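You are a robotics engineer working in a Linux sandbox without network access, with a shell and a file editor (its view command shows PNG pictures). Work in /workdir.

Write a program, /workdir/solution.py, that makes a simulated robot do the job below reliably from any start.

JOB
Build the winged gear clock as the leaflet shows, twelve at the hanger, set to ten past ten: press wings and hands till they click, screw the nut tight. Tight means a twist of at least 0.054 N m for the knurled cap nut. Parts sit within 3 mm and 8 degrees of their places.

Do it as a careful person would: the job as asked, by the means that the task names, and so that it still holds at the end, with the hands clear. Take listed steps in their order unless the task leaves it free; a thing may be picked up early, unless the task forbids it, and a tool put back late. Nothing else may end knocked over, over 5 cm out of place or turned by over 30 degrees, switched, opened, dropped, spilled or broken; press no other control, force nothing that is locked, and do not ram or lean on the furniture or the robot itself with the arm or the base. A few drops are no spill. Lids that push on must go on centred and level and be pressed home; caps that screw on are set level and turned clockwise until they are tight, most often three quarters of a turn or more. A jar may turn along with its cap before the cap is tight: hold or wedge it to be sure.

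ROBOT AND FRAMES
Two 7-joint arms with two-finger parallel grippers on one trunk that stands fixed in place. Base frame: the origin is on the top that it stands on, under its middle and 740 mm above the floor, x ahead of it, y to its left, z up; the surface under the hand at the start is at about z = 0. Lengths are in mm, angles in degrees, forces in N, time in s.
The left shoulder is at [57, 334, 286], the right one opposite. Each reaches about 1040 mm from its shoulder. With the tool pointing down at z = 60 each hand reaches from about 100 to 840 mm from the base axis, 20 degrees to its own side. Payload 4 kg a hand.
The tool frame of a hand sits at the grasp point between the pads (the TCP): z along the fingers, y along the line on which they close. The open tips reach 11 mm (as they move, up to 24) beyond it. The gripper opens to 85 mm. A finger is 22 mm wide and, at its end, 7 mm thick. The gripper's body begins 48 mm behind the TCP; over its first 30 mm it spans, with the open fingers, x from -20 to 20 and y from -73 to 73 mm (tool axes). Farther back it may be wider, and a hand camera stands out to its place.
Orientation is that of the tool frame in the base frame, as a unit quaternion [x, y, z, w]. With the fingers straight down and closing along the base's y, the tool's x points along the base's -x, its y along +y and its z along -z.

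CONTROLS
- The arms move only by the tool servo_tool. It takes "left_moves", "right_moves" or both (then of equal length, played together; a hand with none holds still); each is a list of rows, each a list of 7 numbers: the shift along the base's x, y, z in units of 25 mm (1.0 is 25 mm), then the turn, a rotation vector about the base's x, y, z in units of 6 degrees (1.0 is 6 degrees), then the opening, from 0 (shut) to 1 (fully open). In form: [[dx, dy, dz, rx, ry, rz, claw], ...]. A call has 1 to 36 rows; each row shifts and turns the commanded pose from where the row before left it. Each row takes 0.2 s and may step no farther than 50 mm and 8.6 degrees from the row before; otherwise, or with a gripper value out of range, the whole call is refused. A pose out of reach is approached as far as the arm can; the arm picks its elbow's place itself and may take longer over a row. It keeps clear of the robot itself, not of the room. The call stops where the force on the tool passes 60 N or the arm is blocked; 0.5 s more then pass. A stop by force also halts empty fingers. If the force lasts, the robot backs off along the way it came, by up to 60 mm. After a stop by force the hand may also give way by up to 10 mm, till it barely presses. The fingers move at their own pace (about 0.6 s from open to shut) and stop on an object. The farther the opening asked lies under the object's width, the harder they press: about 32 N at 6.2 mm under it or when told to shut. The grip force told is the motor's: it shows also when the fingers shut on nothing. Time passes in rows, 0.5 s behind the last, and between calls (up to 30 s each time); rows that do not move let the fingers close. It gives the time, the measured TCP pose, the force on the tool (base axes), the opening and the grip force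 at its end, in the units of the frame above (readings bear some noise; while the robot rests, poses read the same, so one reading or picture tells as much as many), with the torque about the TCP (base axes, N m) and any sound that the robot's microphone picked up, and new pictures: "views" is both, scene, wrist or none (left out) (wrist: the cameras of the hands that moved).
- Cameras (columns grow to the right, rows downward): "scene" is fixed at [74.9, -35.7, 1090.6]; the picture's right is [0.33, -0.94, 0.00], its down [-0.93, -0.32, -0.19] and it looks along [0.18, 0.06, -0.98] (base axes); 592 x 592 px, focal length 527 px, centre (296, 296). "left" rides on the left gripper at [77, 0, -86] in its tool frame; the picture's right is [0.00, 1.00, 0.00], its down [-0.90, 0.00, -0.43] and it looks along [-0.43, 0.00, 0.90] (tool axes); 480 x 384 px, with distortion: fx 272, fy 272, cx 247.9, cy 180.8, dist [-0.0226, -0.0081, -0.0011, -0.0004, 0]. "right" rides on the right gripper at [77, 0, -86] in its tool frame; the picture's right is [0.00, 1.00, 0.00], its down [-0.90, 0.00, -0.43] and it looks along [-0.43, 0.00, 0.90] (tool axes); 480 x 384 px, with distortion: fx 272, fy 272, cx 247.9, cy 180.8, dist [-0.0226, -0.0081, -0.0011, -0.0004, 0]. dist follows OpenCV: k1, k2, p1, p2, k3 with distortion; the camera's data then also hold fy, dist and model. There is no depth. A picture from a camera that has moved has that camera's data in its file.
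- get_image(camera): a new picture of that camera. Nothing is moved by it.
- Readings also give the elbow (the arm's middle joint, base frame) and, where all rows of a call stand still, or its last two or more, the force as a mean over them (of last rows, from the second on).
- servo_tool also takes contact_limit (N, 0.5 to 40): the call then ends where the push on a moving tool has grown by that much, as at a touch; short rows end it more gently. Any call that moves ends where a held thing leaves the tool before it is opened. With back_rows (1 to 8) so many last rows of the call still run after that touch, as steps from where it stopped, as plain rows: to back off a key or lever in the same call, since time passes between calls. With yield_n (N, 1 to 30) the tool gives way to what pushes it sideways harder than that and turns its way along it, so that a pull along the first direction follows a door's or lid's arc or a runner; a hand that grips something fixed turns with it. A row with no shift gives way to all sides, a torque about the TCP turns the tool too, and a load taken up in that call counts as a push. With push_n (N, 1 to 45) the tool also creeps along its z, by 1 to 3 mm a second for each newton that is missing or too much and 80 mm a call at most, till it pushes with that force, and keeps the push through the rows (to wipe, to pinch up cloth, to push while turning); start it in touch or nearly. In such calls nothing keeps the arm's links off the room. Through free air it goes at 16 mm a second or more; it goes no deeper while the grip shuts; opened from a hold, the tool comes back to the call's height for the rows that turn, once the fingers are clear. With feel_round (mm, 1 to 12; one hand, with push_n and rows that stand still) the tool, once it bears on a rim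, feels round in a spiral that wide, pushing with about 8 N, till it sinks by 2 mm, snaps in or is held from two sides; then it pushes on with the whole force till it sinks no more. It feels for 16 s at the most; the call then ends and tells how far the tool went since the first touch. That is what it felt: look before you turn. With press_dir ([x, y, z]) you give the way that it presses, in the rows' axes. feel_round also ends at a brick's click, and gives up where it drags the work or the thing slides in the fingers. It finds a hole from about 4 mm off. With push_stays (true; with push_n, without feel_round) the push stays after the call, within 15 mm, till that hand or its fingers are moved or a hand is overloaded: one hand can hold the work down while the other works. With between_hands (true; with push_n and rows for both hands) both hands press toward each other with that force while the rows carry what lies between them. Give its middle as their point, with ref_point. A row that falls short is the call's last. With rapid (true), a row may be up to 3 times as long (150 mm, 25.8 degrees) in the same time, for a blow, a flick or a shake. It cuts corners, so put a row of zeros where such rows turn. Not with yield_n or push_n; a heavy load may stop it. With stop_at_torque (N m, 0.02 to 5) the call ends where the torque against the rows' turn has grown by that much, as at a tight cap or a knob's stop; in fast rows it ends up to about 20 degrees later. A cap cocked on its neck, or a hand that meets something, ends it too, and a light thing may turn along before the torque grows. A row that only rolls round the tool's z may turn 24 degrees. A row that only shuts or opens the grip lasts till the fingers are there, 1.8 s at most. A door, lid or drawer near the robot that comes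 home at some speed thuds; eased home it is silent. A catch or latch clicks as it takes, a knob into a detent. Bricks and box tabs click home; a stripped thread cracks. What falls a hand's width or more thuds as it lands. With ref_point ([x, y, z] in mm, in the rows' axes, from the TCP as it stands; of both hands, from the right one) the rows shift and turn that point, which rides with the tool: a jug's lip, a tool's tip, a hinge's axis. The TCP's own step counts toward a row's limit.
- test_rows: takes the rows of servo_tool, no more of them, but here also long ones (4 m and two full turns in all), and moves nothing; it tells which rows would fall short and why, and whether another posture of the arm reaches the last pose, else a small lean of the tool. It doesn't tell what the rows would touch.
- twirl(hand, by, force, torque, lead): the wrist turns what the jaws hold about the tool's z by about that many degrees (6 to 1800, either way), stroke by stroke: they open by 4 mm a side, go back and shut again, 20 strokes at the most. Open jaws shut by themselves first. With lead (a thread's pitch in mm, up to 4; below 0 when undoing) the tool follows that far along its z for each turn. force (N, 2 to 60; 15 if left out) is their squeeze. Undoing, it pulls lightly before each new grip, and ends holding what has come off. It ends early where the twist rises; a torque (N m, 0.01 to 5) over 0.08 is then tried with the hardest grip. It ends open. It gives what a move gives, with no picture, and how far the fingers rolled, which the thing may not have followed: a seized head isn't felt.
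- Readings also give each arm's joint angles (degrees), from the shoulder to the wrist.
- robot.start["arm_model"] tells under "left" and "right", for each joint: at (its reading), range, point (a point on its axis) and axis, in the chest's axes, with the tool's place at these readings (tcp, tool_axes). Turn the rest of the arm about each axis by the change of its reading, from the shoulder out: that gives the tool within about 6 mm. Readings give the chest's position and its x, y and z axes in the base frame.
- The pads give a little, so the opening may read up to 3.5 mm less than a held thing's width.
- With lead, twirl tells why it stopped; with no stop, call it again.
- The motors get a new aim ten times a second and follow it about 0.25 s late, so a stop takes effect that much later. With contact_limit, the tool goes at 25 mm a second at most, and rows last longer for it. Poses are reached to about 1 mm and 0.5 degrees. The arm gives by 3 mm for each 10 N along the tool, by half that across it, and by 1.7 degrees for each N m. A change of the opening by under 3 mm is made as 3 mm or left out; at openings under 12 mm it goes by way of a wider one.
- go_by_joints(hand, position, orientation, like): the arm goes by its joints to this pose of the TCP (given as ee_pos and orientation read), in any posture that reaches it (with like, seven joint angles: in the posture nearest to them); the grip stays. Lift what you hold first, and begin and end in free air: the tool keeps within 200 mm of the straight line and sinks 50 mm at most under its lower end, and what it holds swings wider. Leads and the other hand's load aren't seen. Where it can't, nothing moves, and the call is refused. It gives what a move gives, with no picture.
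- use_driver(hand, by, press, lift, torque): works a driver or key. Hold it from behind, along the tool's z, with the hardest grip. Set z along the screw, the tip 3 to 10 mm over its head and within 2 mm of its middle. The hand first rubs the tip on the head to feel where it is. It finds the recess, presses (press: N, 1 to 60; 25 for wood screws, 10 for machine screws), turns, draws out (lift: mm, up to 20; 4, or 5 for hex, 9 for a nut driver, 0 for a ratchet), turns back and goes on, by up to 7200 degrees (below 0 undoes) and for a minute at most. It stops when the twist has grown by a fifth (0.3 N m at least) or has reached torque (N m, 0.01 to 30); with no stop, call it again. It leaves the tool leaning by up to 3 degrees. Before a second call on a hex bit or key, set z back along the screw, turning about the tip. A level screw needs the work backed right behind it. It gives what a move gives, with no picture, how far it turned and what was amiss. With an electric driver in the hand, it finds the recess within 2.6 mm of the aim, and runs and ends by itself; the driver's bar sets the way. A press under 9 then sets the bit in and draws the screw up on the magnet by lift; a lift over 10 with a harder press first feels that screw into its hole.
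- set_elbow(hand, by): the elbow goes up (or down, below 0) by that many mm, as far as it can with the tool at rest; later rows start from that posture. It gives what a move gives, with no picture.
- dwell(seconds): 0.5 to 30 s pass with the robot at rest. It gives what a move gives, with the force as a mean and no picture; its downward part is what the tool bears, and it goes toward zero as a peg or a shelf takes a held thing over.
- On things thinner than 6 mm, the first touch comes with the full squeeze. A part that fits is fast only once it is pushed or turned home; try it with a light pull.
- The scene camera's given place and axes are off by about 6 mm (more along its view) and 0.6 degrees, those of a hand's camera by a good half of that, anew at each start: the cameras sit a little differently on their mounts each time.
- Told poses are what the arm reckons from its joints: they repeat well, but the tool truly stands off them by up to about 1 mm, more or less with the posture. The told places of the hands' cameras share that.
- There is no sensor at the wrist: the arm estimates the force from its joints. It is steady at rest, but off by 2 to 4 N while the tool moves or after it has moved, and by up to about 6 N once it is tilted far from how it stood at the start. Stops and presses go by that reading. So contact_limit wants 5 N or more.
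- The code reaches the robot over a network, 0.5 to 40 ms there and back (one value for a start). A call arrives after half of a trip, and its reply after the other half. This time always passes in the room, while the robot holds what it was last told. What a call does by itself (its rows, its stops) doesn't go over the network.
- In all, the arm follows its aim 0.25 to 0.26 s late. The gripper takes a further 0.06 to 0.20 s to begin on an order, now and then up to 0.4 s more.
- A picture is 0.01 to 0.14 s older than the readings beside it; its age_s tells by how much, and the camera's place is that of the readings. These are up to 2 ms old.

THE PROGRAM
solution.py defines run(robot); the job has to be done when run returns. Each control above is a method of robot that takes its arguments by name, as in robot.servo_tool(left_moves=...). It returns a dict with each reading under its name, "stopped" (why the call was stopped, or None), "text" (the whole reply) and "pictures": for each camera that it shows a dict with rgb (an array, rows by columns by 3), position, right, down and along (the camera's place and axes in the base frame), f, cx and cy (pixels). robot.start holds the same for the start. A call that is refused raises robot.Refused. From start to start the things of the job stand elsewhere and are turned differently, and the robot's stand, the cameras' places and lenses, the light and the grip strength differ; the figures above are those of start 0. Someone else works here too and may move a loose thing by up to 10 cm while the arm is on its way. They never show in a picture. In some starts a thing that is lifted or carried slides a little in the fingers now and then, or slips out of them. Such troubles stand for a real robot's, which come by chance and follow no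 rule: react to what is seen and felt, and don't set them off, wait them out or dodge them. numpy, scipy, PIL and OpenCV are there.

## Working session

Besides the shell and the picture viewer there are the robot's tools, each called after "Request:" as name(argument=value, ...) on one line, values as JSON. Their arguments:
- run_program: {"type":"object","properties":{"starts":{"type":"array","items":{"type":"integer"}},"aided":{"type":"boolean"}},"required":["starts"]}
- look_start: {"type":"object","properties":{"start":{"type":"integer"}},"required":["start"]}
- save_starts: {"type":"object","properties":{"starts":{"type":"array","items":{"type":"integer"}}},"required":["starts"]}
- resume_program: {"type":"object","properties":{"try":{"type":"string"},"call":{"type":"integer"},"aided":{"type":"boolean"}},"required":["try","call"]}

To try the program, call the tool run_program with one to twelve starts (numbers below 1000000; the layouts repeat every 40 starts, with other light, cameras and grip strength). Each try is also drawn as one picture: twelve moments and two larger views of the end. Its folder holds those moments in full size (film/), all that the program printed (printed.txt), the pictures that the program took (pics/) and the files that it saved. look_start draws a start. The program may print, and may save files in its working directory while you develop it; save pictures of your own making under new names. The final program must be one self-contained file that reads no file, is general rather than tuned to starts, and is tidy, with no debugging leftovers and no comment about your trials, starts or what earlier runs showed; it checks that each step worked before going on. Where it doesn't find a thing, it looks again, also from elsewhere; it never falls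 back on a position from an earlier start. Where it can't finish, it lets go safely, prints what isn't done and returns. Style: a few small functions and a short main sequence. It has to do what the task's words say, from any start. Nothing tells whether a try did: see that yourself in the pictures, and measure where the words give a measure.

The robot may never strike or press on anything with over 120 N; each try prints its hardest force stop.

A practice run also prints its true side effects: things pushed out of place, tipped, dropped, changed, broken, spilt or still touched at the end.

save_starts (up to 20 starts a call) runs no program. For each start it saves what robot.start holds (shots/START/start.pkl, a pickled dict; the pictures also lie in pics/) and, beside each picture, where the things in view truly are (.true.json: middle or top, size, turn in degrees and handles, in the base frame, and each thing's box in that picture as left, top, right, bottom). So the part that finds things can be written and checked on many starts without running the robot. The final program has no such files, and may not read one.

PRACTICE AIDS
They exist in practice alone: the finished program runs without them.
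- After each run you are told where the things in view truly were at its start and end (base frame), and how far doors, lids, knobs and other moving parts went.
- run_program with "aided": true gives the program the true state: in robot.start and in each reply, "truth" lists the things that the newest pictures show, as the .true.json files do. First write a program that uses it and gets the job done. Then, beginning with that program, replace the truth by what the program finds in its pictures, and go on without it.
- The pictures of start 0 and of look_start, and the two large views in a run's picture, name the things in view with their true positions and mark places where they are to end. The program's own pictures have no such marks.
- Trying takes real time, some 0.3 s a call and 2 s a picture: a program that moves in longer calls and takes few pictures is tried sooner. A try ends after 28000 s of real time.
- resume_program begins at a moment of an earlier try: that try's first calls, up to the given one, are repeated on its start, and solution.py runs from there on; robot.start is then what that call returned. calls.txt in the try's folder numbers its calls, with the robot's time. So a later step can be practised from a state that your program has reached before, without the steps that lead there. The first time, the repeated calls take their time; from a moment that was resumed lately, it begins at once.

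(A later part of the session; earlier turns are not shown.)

```bash
cd /workdir; ls; cat mk.sh; wc -l src/*.py; cat src/g_main.py
```

```text
R0.pkl
R1.pkl
ba.py
ba4.pkl
ba4L.pkl
baL.py
body.py
cond.sh
dev.py
e1.py
e2.py
ed.py
extra.py
fits.pkl
geo.pkl
geo.py
geo2.pkl
geo2.py
hooks.py
kin0.py
lib0.py
mech.py
mech2.py
mk.sh
o0.txt
o1.txt
o4.txt
pics
runs
sab.py
sh1.py
shots
solution.py
src
src_old1
src_old2
src_old3
src_old4
src_old5
start0
t1.py
t10.py
t10b.py
t11.py
t12.py
t13.py
t14.py
t15.py
t16.py
t17.py
t18.py
t19.py
t2.py
t20.py
t21.py
t22.py
t3.py
t30.py
t31.py
t32.py
t33.py
t34.py
t35.py
t36.py
t37.py
t38.py
t39.py
t4.py
t40.py
t41.py
t42.py
t43.py
t44.py
t45.py
t46.py
t47.py
t48.py
t49.py
t5.py
t6.py
t7.py
t8.py
t9.py
tab.py
tools.py
v
wingfit.pkl
wings.pkl
#!/bin/bash
cd /workdir; cat src/[a-g]_*.py > solution.py; [ "$1" = clean ] || cat hooks.py extra.py >> solution.py; python -c "import solution" && wc -l solution.py
   84 src/a_base.py
  232 src/b_shapes.py
  276 src/c_vision.py
  171 src/d_arm.py
   87 src/e_plan.py
  300 src/f_bench.py
  259 src/g_main.py
 1409 total


# ---------------------------------------------------------------- handling the parts

TRIES = 12
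NUT_TORQUE = 0.09
PROBES = np.vstack([(0, 0), polar(1.3, np.arange(0, 360, 60)), (0, 0), polar(2.5, np.arange(0, 360, 45))])


def check_grip(arm, part):
    if abs(arm.width - part.handle.width + 0.5) > 3:
        raise Setback("it is not in the fingers")


def drag(bench, part):
    """Pulls a part that is hard to take toward open ground, with the shut finger tips on its highest point."""
    points, away = apply(part.pose, part.points), part.place - bench.plaque.place
    tops = points[points[:, 2] > points[:, 2].max() - 1]
    top = tops[length(tops - tops.mean(0)).argmin()]
    way = unit((away if length(away) < 150 else bench.free_spots(part)[0] - part.place) * (1, 1, 0))
    shift, yaw = combinations((0, 6, 10), range(0, 360, 15))
    poses = frame(top + finger_drop(0) * UP) @ spin(yaw) @ frame(np.outer(shift, (1, 0, 0))) @ DOWN
    arm, pose = bench.best_pose(poses, shift / 5, Room(0, 0), but=[part])
    arm.travel(moved(pose, 15 * UP), 0)
    arm.feel(moved(pose, -5 * UP))
    arm.feel(moved(arm.aim, 35 * way), 15)
    arm.rise(30)
    part.pose = moved(part.pose, 20 * way)


def take(bench, part):
    """Shuts the fingers on the part; returns the grasp, and the seat if the grasp suits one."""
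    views = bench.confirm(part, bench.plan(part)[0])
    arm, grasp, seat = bench.plan(part)
    if arm is None:
        drag(bench, part)
        raise Setback("there was no way to take it")
    across = (part.pose @ grasp)[:3, 1]
    back = unit(UP - across[2] * across)
    bench.use(arm).travel(moved(part.pose @ grasp, 50 * back), part.handle.width + PLAY)
    view = arm.view()
    if match(part.edges, part.pose[None], [view], 1, part.colour)[0] < 0.1:
        raise Setback("it has been moved")
    part.pose, _ = search(part, views + [view], part.pose[None], 0.6 * FLAT + (0, 0, 0.6, 0, 0, 0), 0, part.colour)
    arm.reach(moved(part.pose @ grasp, 35 * back))
    part.handled = True
    short = arm.feel(part.pose @ grasp, 8)
    if short > 2.5:
        part.bumps += 1
        if part.bumps % 2 == 0:
            drag(bench, part)
        raise Setback("the fingers met something")
    arm.move(moved(arm.aim, (short > 0) * back), opening=0)
    if arm.width < 3:
        part.misses.append(part.place)
    check_grip(arm, part)
    arm.load = np.vstack([FINGER_TIPS, apply(inv(grasp), part.corners)])
    return grasp, seat


def release(arm, part):
    arm.move(opening=part.handle.width + PLAY)
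    arm.load = FINGER_TIPS
    arm.move(moved(arm.aim, -8 * arm.aim[:3, 2]), moved(arm.aim, 40 * UP - 8 * arm.aim[:3, 2]))


def set_down(bench, part, grasp, came_from):
    """Stands the held part on a free spot, from where it can be taken in a better way.
    A part that leans is let go on the move, so that it topples onto its foot."""
    arm = bench.arm
    cost, _, spot = min((bench.best_move(part, arm, grasp[None], 0, False, held=True) for _ in range(3)), key=first)
    part.pose = spot if cost < np.inf else came_from
    arm.travel(moved(part.pose @ grasp, 30 * UP))
    arm.feel(moved(part.pose @ grasp, -6 * UP))
    over = -part.pose[:3, 2] * (1, 1, 0) * (cost < np.inf)
    arm.move(moved(arm.aim, 4 * over))
    arm.move(moved(arm.aim, 4 * over), moved(arm.aim, 10 * over), moved(arm.aim, 14 * over), opening=part.handle.width + PLAY)
    release(arm, part)


def line_up(bench, part, planned, seat):
    """Brings the held part just over its seat, steering by the hand's camera; returns the tool's aim that seats the part."""
    arm, grasp, seen, lags = bench.arm, planned, 0, []
    for _ in range(6):
        end = bench.plaque.pose @ seat @ grasp
        above = moved(end, (part.sink + 6) * UP)
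        if seen:
            for goal in moved(above, (arm.aim[2, 3] - above[2, 3]).clip(0) * UP), above:
                if arm.feel(goal, 8) == 0:
                    lags.append(origin(arm.aim - arm.pose) * (1, 1, 0))
        else:
            arm.travel(arm.aloft(end))
        if seen == 2:
            return moved(end, sum(lags, np.zeros(3)) / (len(lags) + 0.5))
        check_grip(arm, part)
        view = arm.view()
        grasp, _ = fit_held(part, planned, view)
        part.pose = arm.pose @ inv(grasp)
        seen = seen + 1 if bench.see_plaque([view]) else 0
        if tilt_of(grasp @ inv(planned)) > 20 or not seen and arm.strain(bench.plaque.pose @ seat @ grasp) == np.inf:
            raise Setback("its seat is out of reach with this grasp")
    raise Setback("it could not be lined up")


def put_on(bench, part, grasp, seat):
    """Lowers the held part onto its pin, probing round for that if need be. What is to click is let go over its catch:
    it may turn between the pads on its way down, and can't be set right once it is fast."""
    arm, low = bench.arm, min(2.8, part.sink / 5) if part.clicks else -2
    for _ in range(2):
        end = line_up(bench, part, grasp, seat)
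        for shift in PROBES:
            heights = np.r_[np.arange(arm.pose[2, 3] - end[2, 3] + 2, low, -1.8), low]
            arm.move(*frame(np.c_[np.tile(shift, (len(heights), 1)), heights]) @ end, contact_limit=11)
            check_grip(arm, part)
            height = arm.pose[2, 3] - end[2, 3]
            if height < min(5, part.sink / 2) or part is bench.ring or bench.clicked():
                part.pose, part.seated, part.fast = bench.plaque.pose @ seat, True, bench.clicked()
                return release(arm, part)
            if height > part.sink + 3.5:
                raise Setback("it has slid in the fingers")
    raise Setback("it did not go onto its pin")


def carry(bench, part):
    """Brings the part to its seat, or a step nearer to that."""
    grasp, seat = take(bench, part)
    arm, came_from = bench.arm, part.pose
    try:
        arm.rise(20)
        check_grip(arm, part)
        if seat is not None:
            return put_on(bench, part, grasp, seat)
    except Setback as setback:
        print(f"{part.name}: {setback}")
    if arm.width > 5:
        return set_down(bench, part, grasp, came_from)
    place, part.pose = origin(arm.pose), bench.plaque.pose @ part.seat
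    bench.let_go(part)
    part.seated = length((place - origin(part.pose))[:2]) < 15
    if not part.seated:
        part.pose = None
        bench.hunt(part, place)


def hover(bench, part, tools, costs, opening):
    """Brings a hand over the seated part; returns the one of the tool poses (in the seat's frame) that it chose."""
    arm, pose = bench.best_pose(moved(bench.plaque.pose @ part.seat @ tools, 2 * UP), costs, Room(opening + 6, 16), but=[part])
    local = inv(bench.plaque.pose) @ moved(pose, -2 * UP)
    arm.travel(moved(pose, (110 - pose[2, 3]) * UP), opening)
    if not bench.see_plaque([arm.view()]):
        raise Setback("the plaque has been moved")
    pose = bench.plaque.pose @ local
    arm.reach(moved(pose, (105 - pose[2, 3]) * UP))
    return pose


def press(bench, part):
    """Presses the hub home with the finger tips, either side of the arbor for a hand, till it clicks."""
    opening = 0.6 * part.hub.width * (part.kind == "hand")
    yaw, lean = combinations(range(0, 360, 15), (0, 10, -10, 20, -20))
    tips = frame(np.c_[10 * np.sign(lean), 0 * lean, 0 * lean - finger_drop(opening)])
    pose = hover(bench, part, frame(part.hub.height * UP) @ spin(yaw) @ spin(lean, 1) @ DOWN @ tips, np.abs(lean) / 5, opening)
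    arm = bench.arm
    if arm.feel(moved(pose, -2 * UP)) > 10:
        raise Setback("the fingers met something")
    for force in 20, 32, 45:
        if not bench.clicked():
            arm.push(force)
    part.fast = bench.clicked()
    arm.rise(40)


def screw(bench, part):
    """Turns the nut down its thread till it is tight."""
    yaw = np.arange(0, 360, 15)
    pose = hover(bench, part, frame((4 + finger_drop(part.hub.width)) * UP) @ spin(yaw) @ DOWN, 0, part.hub.width + PLAY)
    arm = bench.arm
    if arm.feel(pose, 8) > 2:
        raise Setback("the fingers met something")
    arm.move(opening=0)
    check_grip(arm, part)
    arm.push(8)
    part.fast = any(arm.twirl(1080, NUT_TORQUE) for _ in range(4)) and arm.twirl(180, NUT_TORQUE)
    arm.rise(40)


def turn_true(bench, part, misfit):
    """Turns a seated part by its hub to where it should point."""
    seat, arm = bench.plaque.pose @ part.seat, bench.arm
    part.turns += 1
    for arm in arm, bench.other(arm):
        cost, grasp, _ = bench.best_move(part, arm, *list_grasps(part, part.hub), True)
        if cost < np.inf:
            start = seat @ frame(misfit[2, 3] / 2 * UP) @ spin(yaw_of(misfit)) @ grasp
            bench.use(arm).travel(moved(start, 40 * UP), part.hub.width + PLAY)
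            if arm.feel(start, 8) < 2.5:
                arm.move(opening=0)
                check_grip(arm, part)
                steps = np.outer(np.arange(1, 9) / 8, UP)
                arm.move(*seat @ frame(steps, -yaw_of(misfit) * steps) @ inv(seat) @ arm.aim)
            return release(arm, part)
    raise Setback("there is no way to take it")


def inspect(bench, part):
    """Looks at how the part sits and sets that right where it can; tells whether it sat as it should."""
    views = bench.look(origin(bench.plaque.pose @ part.seat), 190 if part.colour else 250)
    if not bench.see_plaque(views):
        return False
    misfit = bench.misfit(part, views)
    if misfit is not None:
        part.pose = bench.plaque.pose @ part.seat @ misfit
        part.askew = part.symmetry == 1 and abs(yaw_of(misfit)) > 8
    if part.fast and (part.kind != "nut" or misfit is not None and misfit[2, 3] < -1.8):
        return True
    aside, tilt, high = (3.3, 12, 6) if part.clicks else (2.2, 7, 3)
    if misfit is None or length(origin(misfit)[:2]) > aside or tilt_of(misfit) > tilt or misfit[2, 3] > high:
        part.seated = part.fast
        raise Setback("it is not on its seat")
    if part.symmetry == 1 and abs(yaw_of(misfit)) > min(2.5 + 0.6 * part.turns, 6):
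        turn_true(bench, part, misfit)
    elif part.clicks:
        press(bench, part)
    elif part.kind == "nut":
        screw(bench, part)
    else:
        return True
    return False


def install(bench, part):
    """Gets the part onto its seat and makes it fast; tells whether that worked."""
    bench.hush()
    for _ in range(TRIES):
        try:
            if part.pose is None and not any(bench.hunt(part, bench.plaque.place) for _ in range(2)):
                return False
            if not part.seated:
                carry(bench, part)
            if part.seated and any(inspect(bench, part) for _ in range(3)):
                return True
        except (Setback, bench.robot.Refused) as setback:
            print(f"{part.name}: {setback}")
            bench.let_go(part)
    return False


def run(robot):
    bench = Bench(robot)
    left = list(bench.parts)
    try:
        bench.prepare()
        while left and install(bench, left[0]):
            left.pop(0)
    except (Setback, robot.Refused) as setback:
        print(setback)
    bench.stand_back()
    undone = [part.name for part in bench.parts if part in left or part.askew]
    print("Not done: " + ", ".join(undone) if undone else "The clock is built.")
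```

```bash
cd /workdir; cat src/a_base.py src/b_shapes.py src/c_vision.py
```

```text
"""Builds the winged gear clock with two arms and their hand cameras."""
import contextlib
import copy
import functools
import itertools
import operator

import cv2
import numpy as np
from scipy.spatial import ConvexHull, cKDTree
from scipy.spatial.transform import Rotation

# ---------------------------------------------------------------- frames (4 x 4 matrices; mm and degrees)

UP = np.array([0.0, 0.0, 1.0])


def frame(at=(0, 0, 0), turn=(0, 0, 0)):
    """Frames from origins and rotation vectors; either may be a stack."""
    at, turn = np.broadcast_arrays(np.asarray(at, float), np.asarray(turn, float))
    out = np.zeros(at.shape[:-1] + (4, 4))
    out[..., :3, :3] = Rotation.from_rotvec(np.radians(turn).reshape(-1, 3)).as_matrix().reshape(at.shape + (3,))
    out[..., :3, 3], out[..., 3, 3] = at, 1
    return out


def spin(angle, axis=2):
    return frame(turn=np.multiply.outer(angle, np.eye(3)[axis]))


def moved(pose, by):
    """The pose shifted along the base's axes."""
    return frame(by) @ pose


def apply(pose, points):
    return np.asarray(points, float) @ np.swapaxes(pose[..., :3, :3], -1, -2) + pose[..., None, :3, 3]


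def origin(pose):
    return pose[..., :3, 3]


def turn_of(pose):
    return Rotation.from_matrix(pose[..., :3, :3]).as_rotvec(degrees=True)


def yaw_of(pose):
    return np.degrees(np.arctan2(pose[..., 1, 0] - pose[..., 0, 1], pose[..., 0, 0] + pose[..., 1, 1]))


def tilt_of(pose):
    return np.degrees(np.arccos(np.clip(pose[..., 2, 2], -1, 1)))


def lean_of(pose):
    """The shortest turn that takes the base's z to the pose's z."""
    return turn_of(pose @ spin(-yaw_of(pose)))


def wrap(angle, period=360):
    return (angle + period / 2) % period - period / 2


def unit(v):
    return v / (length(v)[..., None] + 1e-9)


def length(v):
    return np.linalg.norm(v, axis=-1)


def polar(radius, angle):
    angle = np.radians(angle)
    return np.stack([radius * np.cos(angle), radius * np.sin(angle)], -1)


def combinations(*choices):
    """Every way to pick one value of each choice, as one array for each choice."""
    return np.reshape(np.meshgrid(*choices), (len(choices), -1))


inv, first = np.linalg.inv, operator.itemgetter(0)
DOWN = spin(180, 1)


# ---------------------------------------------------------------- shapes
# An edge sample is a row: point, tangent, the normals of its two faces, and how well it shows when both are seen.

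def arc(radius, start=0, end=360, at=(0, 0), step=1.8):
    return at + polar(radius, np.linspace(start, end, int(np.radians(abs(end - start)) * radius / step) + 3))


def edge(path, height, facing=1, step=2.0, crease=0.5):
    """Samples of a top (facing 1) or bottom edge; the body lies to the left of the path."""
    rows, path = [], np.asarray(path, float)
    for a, b in zip(path, path[1:]):
        count, (dx, dy) = max(1, round(length(b - a) / step)), unit(b - a)
        rows += [[*(a + (b - a) * (k + 0.5) / count), height, dx, dy, 0, 0, 0, facing, dy, -dx, 0, crease]
                 for k in range(count)]
    return np.array(rows)


def mark(path, height, facing=1, step=2.0):
    """Samples of a line that shows whenever its face does."""
    return edge(path, height, facing, step) * np.r_[np.ones(9), np.zeros(4)]


def slab(path, bottom, top, step=2.0, crease=0.5):
    return np.vstack([edge(path, top, 1, step, crease), edge(path, bottom, -1, step, crease)])


def flanks(radius, bottom, top, ribs=0.0):
    """Samples of the outline that an upright cylinder shows from any side."""
    return np.array([[*polar(radius, angle), z, *UP, *polar(1, angle - 12), 0, *polar(1, angle + 12), 0, ribs]
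                     for angle in range(0, 360, 24) for z in np.arange(bottom + 1.5, top - 1, 2.5)])


def hub(radius, bottom, top):
    return np.vstack([edge(arc(radius), top, crease=0.7), flanks(radius, bottom, top)])


def mirrored(rows):
    return rows * np.r_[np.tile((-1, 1, 1), 4), 1]


def placed(rows, pose):
    return np.c_[apply(pose, rows[:, :3]), (rows[:, 3:12].reshape(-1, 3) @ pose[:3, :3].T).reshape(-1, 9), rows[:, 12]]


def grid(half_x, half_y, step):
    return np.mgrid[-half_x:half_x + 0.1:step, -half_y:half_y + 0.1:step].reshape(2, -1).T


def raised(points, height):
    return np.c_[points, np.broadcast_to(height, len(points))]


def gear_edges(radius, teeth, spokes):
    corners = np.arange(4 * teeth + 1)
    rows = [slab(polar(radius - 2.4 * np.isin(corners % 4, (0, 3)), corners * 90 / teeth), 0, 3, 3), hub(7, 3, 12),
            mark(arc(2.3, step=1.2), 12), mark(arc(2.3, step=1.2), 0, -1)]
    for start, end in itertools.pairwise(np.linspace(0, 360, spokes + 1)):
        window = [polar(8, end - 10.5), *arc(radius - 5, end - 7.2, start + 7.2, step=3), polar(8, start + 10.5)]
        rows.append(slab(window, 0, 3, 3))
    return np.vstack(rows)


def hand_edges(radius, bore, blade):
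    side = slab(blade, 0, 1.8, crease=0)
    return np.vstack([side, mirrored(side), hub(radius, 0, 8), edge(arc(radius, 110, 430), 0, -1, crease=0.3),
                      mark(arc(bore), 8), mark(arc(bore), 0, -1)])


def wing_edges():
    trailing = [(4.6, -7), (10.2, -10), (15.2, -11.5), (19.3, -11.3), (23.7, -9.8), (28.2, -7.3), (32.7, -3.5),
                (37.2, 1), (41.5, 6.8), (45, 13.2), (47.9, 20.2), (51.9, 29), (56.9, 44)]
    leading = [(55.6, 45.5), (45.9, 40.8), (28.4, 33.1), (20.6, 29.9), (14.8, 26.7), (9.9, 22.2), (5.1, 15.9), (2.2, 9)]
    rib = [(6.2, 10), (12.6, 19.9), (16.6, 23.3), (21.6, 25.8), (29.6, 29.6), (51.5, 41.6)]
    feathers = [(12.2, -0.7, 19.6, -10.7), (15.2, 1.2, 24, -9.4), (18.6, 3.1, 28.6, -6.8), (22.4, 5.7, 33, -2.8),
                (26.9, 8.8, 37.7, 1.9), (31.8, 12, 41.6, 7.6), (36.9, 15.6, 45, 13.6), (41.4, 20.4, 47.8, 20.7),
                (15.6, 10.6, 20.7, 4), (19, 13, 25, 6.1), (22.9, 15.9, 28.6, 9), (27.1, 18.2, 33, 12.5),
                (31.4, 20.4, 37.1, 16.1), (35.4, 23.8, 40.3, 20.7)]
    sides = [line + side * unit(line[1] - line[0])[::-1] * (1, -1)
             for line in np.reshape(feathers, (-1, 2, 2)) for side in (-1.35, 1.35)]
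    return np.vstack([slab(trailing, 1.5, 2.5, crease=0), slab(leading, 1.5, 2.7, crease=0), mark(rib, 3.2), hub(7.4, 3, 11.2),
                      edge(arc(7.6), 0, -1), mark(arc(2.3, step=1), 0, -1)] + [mark(line, 2.7, step=3.5) for line in sides])


def nut_edges():
    return np.vstack([edge(arc(8.8), 11.6, crease=0), mark(arc(7.6), 13), flanks(8.8, 0, 12, 0.6), edge(arc(8.8), 0, -1),
                      mark(arc(2.6, step=0.8), 0, -1)])


def ring_edges():
    strokes = {"I": [(0, 0)], "V": [(0, -3.6), (0, 3.6)], "X": [(-3.5, 3.5), (3.5, -3.5)]}
    rows = [slab(arc(76, step=4), 0, 11, 5), slab(arc(58, 360, 0, step=4), 0, 11, 5)]
    for hour, numeral in enumerate("XII I II III IV V VI VII VIII IX X XI".split()):
        widths = np.array([3.5 if letter == "I" else 8 for letter in numeral])
        for letter, middle in zip(numeral, np.cumsum(widths) - widths / 2 - widths.sum() / 2):
            for (foot, head), side in itertools.product(strokes[letter], (middle - 0.7, middle + 0.7)):
                rows.append(mark(apply(spin(-30 * hour), [(side + foot, 62, 0), (side + head, 73, 0)])[:, :2], 11, step=3.5))
    return np.vstack(rows)


def plaque_edges():
    outline = [*arc(85.85, -90, -10.7, step=4), *arc(21.85, -90, 90, (96, 6), 2), *arc(85.85, 19, 83, step=4)]
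    side = np.vstack([slab(outline, 2, 16.3, 3, 0), edge(arc(10, -40, 90, (0, 94), 2), 10, crease=0)])
    return np.vstack([side, mirrored(side)])


class Thing:
    """Something to be found: its edges, points on its top, the patches that it hides, and its pose once seen."""

    def __init__(self, name, edges, top=None, patches=None):
        self.name, self.edges, self.pose = name, edges, None
        self.points = edges[:, :3]
        self.top = self.points if top is None else top
        self.patches = [self.points] if patches is None else patches
        self.middle = (self.points.min(0) + self.points.max(0)) / 2
        self.size = length(self.points - self.middle).max()

    @property
    def place(self):
        return apply(self.pose, [self.middle])[0]


class Handle:
    """Where a part can be pinched: the width and height there, frames at its middle with y across it and a cost for each,
    and the radius beyond which the fingers must keep off the part."""

    def __init__(self, width, height, frames, radius, costs=0):
        self.width, self.height, self.frames, self.radius = width, height, frames, radius
        self.costs = np.broadcast_to(costs, len(frames))


class Part(Thing):
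    """A part with its hub (width, height), its seat on the plaque, and how far it sinks onto that.
    The socket is what shows of the seat while that is empty; the rim is a handle for turning the part over.
    A hub with flats is best pinched across those, as it tends to roll off its corners."""

    def __init__(self, name, edges, colour, hub, seat, sink, socket=(), rim=None, symmetry=1, flats=0, band=0, patches=None):
        super().__init__(name, edges, patches=patches)
        self.kind, self.colour, self.band = name.split()[1], colour, band
        self.seat, self.sink, self.symmetry = seat, sink, symmetry
        self.socket = placed(np.reshape(socket, (-1, 13)), seat)
        turn, flip = combinations(np.arange(0, 360, 11.25), (0, 180) if band else 0)
        self.hub = self.handle = Handle(*hub, spin(turn) @ frame((0, band, hub[1] / 2)) @ spin(flip), band + hub[0] / 2 + 0.5,
                                        32 / flats * (turn * flats % 360 != 180) if flats else 0)
        self.rim = rim or self.hub
        self.corners = self.points[ConvexHull(self.points).vertices]
        self.corners = self.corners[::len(self.corners) // 50 + 1]
        self.in_hub = length(self.points[:, :2]) < self.hub.radius
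        self.clicks = self.kind in ("wing", "hand")
        self.handled = self.seated = self.fast = self.askew = False
        self.score, self.bumps, self.turns, self.misses = 0, 0, 0, []


def post(at, radius, bottom, top):
    return np.vstack([raised(arc(radius, at=at, step=radius / 2), z) for z in (bottom, top)])


def make_board():
    outline = [(-100, -140), (100, -140), (100, 140), (-100, 140), (-100, -140)]
    return Thing("board", slab(outline, 0, 8, 10), raised(grid(100, 140, 2), 8), [])


def make_leaflet():
    """A card with a row of pictures that leans back; the room kept free round it is wider than the card."""
    lines = [[(-210, 0), (210, 0)]] + [[(x, 0), (x, 160)] for x in (-210, -201, -100.5, 0, 100.5, 201, 210)]
    dials = [arc(52, 0, 140, (-155, 28), 8), arc(51, 0, 180, (-50, 30), 8), arc(23, at=(50, 68), step=8), arc(25, at=(150, 64), step=8)]
    face, room = np.vstack([mark(path, 0, step=8) for path in lines + dials]), grid(220, 100, 2)
    return Thing("leaflet", placed(face, frame((0, -96, 0)) @ spin(62, 0)),
                 raised(room, np.minimum(280, (102 + room[:, 1]) * 2.3)))


def make_plaque(parts):
    plan = grid(118, 104, 1)
    wood = (length(plan) < 86) | (length(np.c_[np.maximum(np.abs(plan[:, 0]) - 96, 0), plan[:, 1] - 6]) < 22)
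    heights = np.where(length(plan) < 56.5, 22.0, 18.0 * wood)
    for part in parts:
        heights[length(plan - origin(part.seat)[:2]) < 2.5] = part.seat[2, 3] + 11
    for radius, height in (7, 39), (4, 47), (3, 64):
        heights[length(plan) <= radius] = height
    pins = [post(origin(part.seat)[:2], 4, 18, part.seat[2, 3] + part.sink) for part in parts]
    return Thing("plaque", np.vstack([plaque_edges()] + [part.socket for part in parts]), raised(plan, heights)[heights > 0],
                 pins + [post((0, 0), 8, 21, 39), post((0, 94), 11, 4, 12)])


def make_gear(name, colour, radius, teeth, spokes, pin, height):
    return Part(name, gear_edges(radius, teeth, spokes), colour, (14, 12), frame((*polar(*pin), height)), 11,
                mark(arc(radius, step=3), 21 - height, step=3),
                Handle(2 * radius - 1, 3, spin(np.arange(0, 360, 10)) @ frame(1.5 * UP), radius + 1), spokes or teeth)


def make_wing(name, edges, side):
    return Part(name, edges, "grey", (16, 12), frame((98 * side, 6, 18)), 7, hub(2.3, 0, 5.5),
                Handle(16, 12, spin(10 * side + np.array([0, 180])) @ frame(6 * UP), 13), flats=16)


def make_parts():
    """The parts in the leaflet's order; the plaque's y points to the hanger."""
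    hour = hand_edges(9, 4.2, [(2, 9), (1.7, 28.5), (6, 32.3), (0, 46.5)])
    minute = hand_edges(7.5, 3.2, [(2.5, 7.5), (2.1, 58), (0, 67)])
    sectors = [np.array([(*polar(r, start + turn), z) for r in (58, 77) for turn in (0, 10, 20) for z in (0, 11)])
               for start in range(0, 360, 20)]
    return [make_gear("steel gear", "grey", 16, 16, 4, (36, -90), 22),
            make_gear("copper gear", "red", 19, 18, 5, (34, 30), 22),
            make_gear("brass gear", "gold", 22, 22, 6, (32, 150), 22),
            Part("numeral ring", ring_edges(), None, (18, 11), frame((0, 0, 18)), 4, slab(arc(56.95, step=4), 2.6, 3, 5, 0),
                 band=67, patches=sectors),
            make_wing("left wing", mirrored(wing_edges()), -1),
            make_wing("right wing", wing_edges(), 1),
            make_gear("black gear", "dark", 13, 12, 0, (40, -50), 26),
            make_gear("verdigris gear", "green", 15, 14, 4, (36, 95), 26),
            Part("hour hand", hour, "dark", (18, 8), frame((0, 0, 39)) @ spin(55), 25, flats=8),
            Part("minute hand", minute, "dark", (15, 8), frame((0, 0, 47)) @ spin(-60), 17, flats=8),
            Part("cap nut", nut_edges(), "gold", (18, 13), frame((0, 0, 60.5)), 3.5, symmetry=12)]


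class Relief:
    """How high the things stand over the table, by the millimetre."""

    def __init__(self, clouds):
        self.heights = np.zeros((900, 2000), np.float32)
        for cloud in clouds:
            np.maximum.at(self.heights, self.cells(cloud), np.float32(cloud[:, 2]))
        self.heights = cv2.dilate(self.heights, np.ones((3, 3)))

    @staticmethod
    def cells(points):
        return (points[..., 0] + 0.5).astype(int).clip(0, 899), (points[..., 1] + 1000.5).astype(int).clip(0, 1999)

    def gap(self, points):
        """How far each point is above what stands under it."""
        return points[..., 2] - self.heights[self.cells(points)]


# ---------------------------------------------------------------- seeing

RANDOM = np.random.default_rng(0)
FLAT, FREE = np.array([1, 1, 0, 0, 0, 1]), np.ones(6)


def finger_drop(opening):
    """How far the finger tips reach beyond the tool's point."""
    return np.sqrt(57 ** 2 - (opening / 2 - 6) ** 2) - 32.9


def gripper_boxes(opening, shut):
    """The gripper as boxes (low corner, high corner) in the tool's frame, as it goes from one opening to the other."""
    inner, y, z = shut / 2, opening / 2, finger_drop(shut)
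    finger = np.array([[(-11, inner, z - 9), (11, y + 7, z)], [(-11, inner, z - 41), (11, y + 12.5, z - 9)],
                       [(-17, inner, z - 55), (17, y + 34, z - 39)], [(-20, inner, -60), (20, max(y + 34, 60), z - 55)]])
    return np.vstack([finger, np.sort(finger * [1, -1, 1], 1), [[(-22, -73, -78), (22, 73, -48)]]])


def ramp(values, low, high):
    return np.clip((values - low) / (high - low), 0, 1)


def colour_maps(rgb):
    """For each of the parts' colours, how much every pixel's neighbourhood has of it."""
    red, green, blue = cv2.split(cv2.GaussianBlur(np.log(rgb + np.float32(4)), (0, 0), 0.7))
    warm, leafy, light = red - blue, green - (red + blue) / 2, (red + green + blue) / 3
    shade = cv2.morphologyEx(light, cv2.MORPH_CLOSE, np.ones((55, 55))) - light
    neutral = ramp(np.abs(leafy), 0.16, 0.1)
    maps = {"green": ramp(leafy - 0.3 * warm, 0.18, 0.3), "red": ramp(0.25 * warm - leafy, 0.08, 0.15),
            "gold": ramp(leafy + 0.2 * warm, 0.14, 0.24) * ramp(leafy, 0.05, 0.12) * ramp(warm, 0.15, 0.35),
            "dark": neutral * ramp(warm, 0.45, 0.25) * ramp(shade, 0.2, 0.5),
            "grey": neutral * ramp(warm, 0.35, 0.2) * ramp(shade, 0.9, 0.6)}
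    return {name: cv2.dilate(share, np.ones((5, 5))) for name, share in maps.items()}


def edge_fields(rgb):
    """The direction of the edges (as cosine and sine of its double), at three degrees of blur."""
    light = cv2.GaussianBlur(np.sqrt(rgb + np.float32(12)), (0, 0), 0.6)
    light += 1.5 * cv2.GaussianBlur(light - light.mean(2, keepdims=True), (0, 0), 0.6)
    across, down = cv2.Scharr(light, -1, 1, 0) / 32, cv2.Scharr(light, -1, 0, 1) / 32
    field = np.dstack([(down ** 2 - across ** 2).sum(2), -2 * (across * down).sum(2)])
    field /= (cv2.dilate(length(field), np.ones((3, 3))) + 0.1)[..., None]
    return field, cv2.GaussianBlur(field, (0, 0), 1.3) * 1.6, cv2.GaussianBlur(field, (0, 0), 3.5) * 3.5


class View:
    """A picture of a hand's camera, without its distortion."""

    def __init__(self, picture, arm):
        self.arm, self.tool = arm, arm.pose
        self.told = frame(picture["position"])
        self.told[:3, :3] = np.transpose([picture["right"], picture["down"], picture["along"]])
        self.lens = np.array([[picture["f"], 0, picture["cx"] - 0.5], [0, picture["fy"], picture["cy"] - 0.5], [0, 0, 1]])
        size = picture["rgb"].shape[1::-1]
        maps = cv2.initUndistortRectifyMap(self.lens, np.array(picture["dist"]), None, self.lens, size, cv2.CV_32FC1)
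        self.rgb = cv2.remap(picture["rgb"], *maps, cv2.INTER_CUBIC, borderMode=cv2.BORDER_REPLICATE)
        self.fields, self.colours = edge_fields(self.rgb), colour_maps(self.rgb)
        self.clear = np.zeros(size[::-1], np.float32)
        self.clear[3:-3, 3:-3] = 1
        for box in gripper_boxes(arm.width, arm.width):
            self.hide(apply(self.tool, list(itertools.product(*box.T))))

    @property
    def pose(self):
        return self.told @ self.arm.mount

    def pixels(self, points):
        rays = apply(inv(self.pose), points) @ self.lens.T
        return np.float32(rays[..., :2] / np.maximum(rays[..., 2:], 5))

    def shows(self, points):
        return cv2.remap(self.clear, self.pixels(points[None]), None, cv2.INTER_NEAREST)[0] > 0

    def hide(self, points):
        hull = cv2.convexHull(self.pixels(points)).round().astype(np.int32)
        cv2.fillConvexPoly(self.clear, hull, 0)
        cv2.polylines(self.clear, [hull], True, 0, 3)

    def without(self, things):
        """The view with those things hidden."""
        view = copy.copy(self)
        view.clear = self.clear.copy()
        for thing in things:
            for patch in thing.patches:
                view.hide(apply(thing.pose, patch))
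        return view

    def spots(self, height=12):
        """Where edges run in all directions, as rows of a point at the height and a strength."""
        field = self.fields[0] * cv2.erode(self.clear, np.ones((9, 9)))[..., None]
        busy = cv2.GaussianBlur(length(field), (0, 0), 5) - length(cv2.GaussianBlur(field, (0, 0), 5))
        rows, columns = np.nonzero((busy == cv2.dilate(busy, np.ones((15, 15)))) & (busy > 0.12))
        rays = np.c_[columns, rows, np.ones(len(rows))] @ (self.pose[:3, :3] @ inv(self.lens)).T
        return np.c_[origin(self.pose) + rays * (height - self.pose[2, 3]) / rays[:, 2:], busy[rows, columns]]

    def agreement(self, edges, poses, blur, colour):
        """For each pose (in the camera's frame): the summed match of the edges in sight, and how many those are.
        In a search by colour, edges that all run one way count less: any straight line would match them."""
        edges = np.float32(edges)
        lens = np.float32(self.lens @ poses[:, :3]).transpose(1, 0, 2)
        x, y, z = lens[..., :3] @ edges[:, :3].T + lens[..., 3:]
        dx, dy, dz = lens[..., :3] @ edges[:, 3:6].T
        x, y = x / np.maximum(z, 5), y / np.maximum(z, 5)
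        dx, dy = dx - x * dz, dy - y * dz
        eye = np.float32(-origin(poses)[:, None] @ poses[:, :3, :3])[:, 0]
        one, other = (eye @ n.T > (n * edges[:, :3]).sum(1) for n in (edges[:, 6:9], edges[:, 9:12]))
        weight = ((one ^ other) + (one & other) * edges[:, 12]) * cv2.remap(self.clear, x, y, cv2.INTER_NEAREST)
        field = cv2.remap(self.fields[blur], x, y, cv2.INTER_LINEAR)
        cosine, sine = np.stack([dx * dx - dy * dy, 2 * dx * dy]) / (dx * dx + dy * dy + 1)
        along = (field[..., 0] * cosine + field[..., 1] * sine) * weight
        if colour:
            along *= cv2.remap(self.colours[colour], x, y, cv2.INTER_NEAREST)
        one_way = np.hypot((along * cosine).sum(1), (along * sine).sum(1)) if colour else 0
        return along.sum(1) - 0.5 * one_way, weight.sum(1)


def match(edges, poses, views, blur=0, colour=None, mounts=np.eye(4)):
    """How well each pose lays the edges on those of the pictures: about 0 by chance, 1 at best."""
    local = [inv(view.pose @ mounts) @ poses for view in views]
    scores = []
    for some in np.array_split(np.arange(len(poses)), len(poses) * len(edges) // 60000 + 1):
        sums = sum(np.array(view.agreement(edges, seen[some], blur, colour)) for view, seen in zip(views, local))
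        scores.append(sums[0] / (sums[1] + 0.15 * len(edges)))
    return np.concatenate(scores)


def climb(score, spread, rounds=16, count=96):
    """The numbers near zero with the best score, by a cloud of trials that follows the best of them."""
    mean, cover = np.zeros(len(spread)), np.diag(np.square(spread) + 1e-12)
    for _ in range(rounds):
        trials = mean + RANDOM.normal(size=(count, len(mean))) @ np.linalg.cholesky(cover).T
        best = trials[np.argsort(-score(trials))[:count // 6]]
        cover = 0.5 * cover + 0.5 * (best - mean).T @ (best - mean) / len(best)
        mean = best.mean(0)
    return mean


def nudged(thing, poses, steps):
    """The poses shifted, and turned about the thing's middle, by steps in mm at its rim."""
    middle = apply(poses, [thing.middle])[..., 0, :]
    return frame(middle + steps[..., :3], steps[..., 3:] * 57 / thing.size) @ moved(poses, -middle)


def search(thing, views, seeds, spread, blur=1, colour=None, doubt=lambda poses: 0):
    """The best pose that grows from the seeds, and its score; doubt takes points off for unlikely poses."""
    def score(poses, blur=0, stride=1):
        return match(thing.edges[::stride], poses, views, blur, colour) - doubt(poses)

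    poses = seeds[np.argsort(-score(seeds, blur, 3))]
    for keep, share, most in (160, 1, 2), (100, 0.8, 2), (60, 0.6, 1), (30, 0.5, 1), (12, 0.35, 0), (6, 0.25, 0):
        steps = RANDOM.normal(size=(len(poses[:keep]), 40, 6)) * spread * share
        steps[:, 0] = 0
        trials = nudged(thing, poses[:keep, None], steps)
        scores = score(trials.reshape(-1, 4, 4), min(blur, most)).reshape(-1, 40)
        poses = trials[np.arange(len(scores)), scores.argmax(1)][np.argsort(-scores.max(1))]
    poses = np.array([nudged(thing, pose, climb(lambda steps: score(nudged(thing, pose, steps)), spread * 0.25))
                      for pose in poses[:3]])
    scores = score(poses)
    return poses[scores.argmax()], scores.max()


def strewn(low, high, count):
    """Level poses spread evenly between two corners (x, y, z, yaw)."""
    values = RANDOM.uniform(low, high, (count, 4))
    return frame(values[:, :3], values[:, 3:] * UP)


def resting_poses(part, spot, relief, scatter, overturned, count=16000):
    """Ways in which a part may lie about the spot: flat, leaning off an edge or on its side; or else upside down."""
    on_side = 0.2 * (part.kind in ("hand", "nut"))
    kind = np.where(overturned, 3, RANDOM.choice(3, count, p=(0.6 - on_side, 0.4, on_side)))
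    tilt = np.choose(kind, (0, RANDOM.uniform(3, 40, count), 90, RANDOM.uniform(120, 190, count).clip(0, 180)))
    yaw, way = RANDOM.uniform(0, 360, (2, count))
    poses = spin(yaw) @ spin(tilt, 1) @ spin(np.where(kind == 2, way // 180 * 180, way))
    anchor = part.middle * np.c_[RANDOM.uniform(-0.6, 1.6, (count, 1)).clip(0).repeat(2, 1), np.ones(count)]
    poses = moved(poses, spot + RANDOM.normal(size=(count, 3)) * scatter - apply(poses, anchor[:, None])[:, 0])
    return moved(poses, -relief.gap(apply(poses, part.corners)).min(1)[:, None] * UP)


def unrest(part, poses, relief):
    """Points off for a part that would float, sink into what it lies on, or lean."""
    corners, tilt = apply(poses, part.corners), tilt_of(poses)
    gaps = relief.gap(corners)
    floating, sunk = gaps.min(1).clip(0), -np.partition(gaps, 3, axis=1)[:, 3].clip(None, 0)
    level = (np.ptp(corners[..., 2] - gaps, axis=1) < 1) & (tilt < 45)
    leaning = np.where(tilt > 105, 1 + 5 * ramp(tilt, 123, 118), ramp(np.abs(wrap(tilt, 90)), 0, 6))
    return 0.06 * ramp(floating, 1, 8) + 0.12 * ramp(sunk, 1, 7) + (0.02 + 0.04 * level) * leaning


def calibrate(arm, plaque, views):
    """Finds how the camera sits on the hand, from the plaque as it shows from several sides."""
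    def poses(steps):
        return plaque.pose @ frame(steps[..., :3] * [1, 1, 0], steps[..., :3] * [0, 0, 0.6])

    def mounts(steps):
        return frame(steps[..., 3:6] + 200 * UP, steps[..., 6:] * 0.2) @ frame(-200 * UP)

    for blur, spread in (2, 3), (1, 1.5), (0, 1):
        steps = climb(lambda steps: match(plaque.edges, poses(steps), views, blur, mounts=mounts(steps))
                      - 0.03 * length(turn_of(arm.mount @ mounts(steps))) ** 2, [spread] * 9, 40, 144)
        plaque.pose, arm.mount = poses(steps), arm.mount @ mounts(steps)


def track_plaque(plaque, views):
    """The plaque's pose and its score, from as much of it as is in sight, where it is thought not to have moved much."""
    def doubt(poses):
        change = inv(plaque.pose) @ poses
        return 0.02 * np.log1p(poses[:, 2, 3] ** 2) + 0.01 * np.log1p((length(origin(change)) ** 2 + yaw_of(change) ** 2) / 2)

    seen = np.any([view.shows(apply(plaque.pose, plaque.edges[:, :3])) for view in views], 0)
    if seen.sum() < 30:
        return plaque.pose, 0
    steps = RANDOM.standard_cauchy((1500, 3)).clip(-6, 6)
    return search(Thing("plaque", plaque.edges[seen]), views, plaque.pose @ frame(steps * (2, 2, 0), steps * (0, 0, 2)),
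                  FLAT * 1.5 + (0, 0, 1, 0, 0, 0), 1, doubt=doubt)


def find_plaque(plaque, views, low, high):
    """The plaque's pose and its score, anywhere between the two corners."""
    pose, _ = search(plaque, views, strewn((*low, 0, 0), (*high, 0, 360), 40000), FLAT * 4, 2)
    return search(plaque, views, pose @ spin(np.arange(0, 360, 3)), FLAT * 3, 2)


def read_numerals(ring, pose, views):
    """The ring's pose, turned so that the model's strokes lie on the darkest print."""
    turned, ink, seen = pose @ spin(np.arange(0, 360, 0.5)), 0, 1
    for view in views:
        pixels = view.pixels(apply(turned, ring.points[np.abs(length(ring.points[:, :2]) - ring.band) < 7]))
        light = np.log(view.rgb.mean(2, dtype=np.float32) + 4)
        ink += cv2.remap(cv2.morphologyEx(light, cv2.MORPH_BLACKHAT, np.ones((9, 9))) * view.clear, pixels, None, 1).sum(1)
        seen += cv2.remap(view.clear, pixels, None, 1).sum(1)
    return turned[np.argmax(ink / seen)]


def is_whole(part, pose, views):
    """Whether both the hub and the rest of the part show at the pose."""
    return all(match(part.edges[some], pose[None], views, 0, part.colour)[0] > 0.1
               for some in (part.in_hub, ~part.in_hub) if some.any())


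def fit_lying(part, views, spot, support, overturned=False):
    """The pose of a small part that lies about the spot, and its score. One that was handled may lie either way up."""
    fits = []
    for scatter in RANDOM.uniform(2, 14, (16000, 1)), 3:
        seeds = resting_poses(part, apply(fits[0][0], [part.middle])[0] if fits else spot, support, scatter, overturned)
        fits.append(search(part, views, seeds, FREE * 1.5, 1, part.colour, lambda poses: unrest(part, poses, support)))
        if fits[0][1] < 0.08 and not part.handled:
            break
    if part.handled and not overturned:
        fits.append(fit_lying(part, views, spot, support, True))
    return max(fits, key=lambda fit: fit[1])


def fit_ring(ring, views, seeds):
    pose, _ = search(ring, views, seeds, FLAT * 2 + 1.5, 2)
    return search(ring, views, read_numerals(ring, pose, views)[None], FREE, 0)


def fit_held(part, grasp, view):
    """The grasp as it truly is, since a part may slide, tip or turn between the pads, and its score."""
    hub = np.r_[unit(origin(grasp)[:2]) * part.band, part.hub.height / 2]
    expected = inv(grasp) @ frame(hub)
    sight = unit(origin(expected) - origin(inv(view.tool) @ view.pose))

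    def doubt(poses):
        change = inv(view.tool) @ poses @ frame(hub) - expected
        return 0.015 * np.log1p(np.c_[origin(change) / (1.5, 1, 2), change[:, :3, 2] / (0.06, 0.02, 0.07),
                                      length(change[:, :3, 0]) / 0.15] ** 2).sum(1) + 0.015 * np.abs(origin(change) @ sight)

    slips = RANDOM.standard_t(3, (6000, 6)) * (1.2, 0.5, 1.5, 0.5, 3, 1 if part.band else 6)
    seeds = frame(origin(expected) + slips[:, :3], slips[:, 3:] * (1, 1, 0)) @ moved(expected, -origin(expected))
    pose, score = search(part, [view], view.tool @ seeds @ spin(slips[:, 5]) @ frame(-hub), FREE * 0.8, 1, doubt=doubt)
    return inv(pose) @ view.tool, score
```

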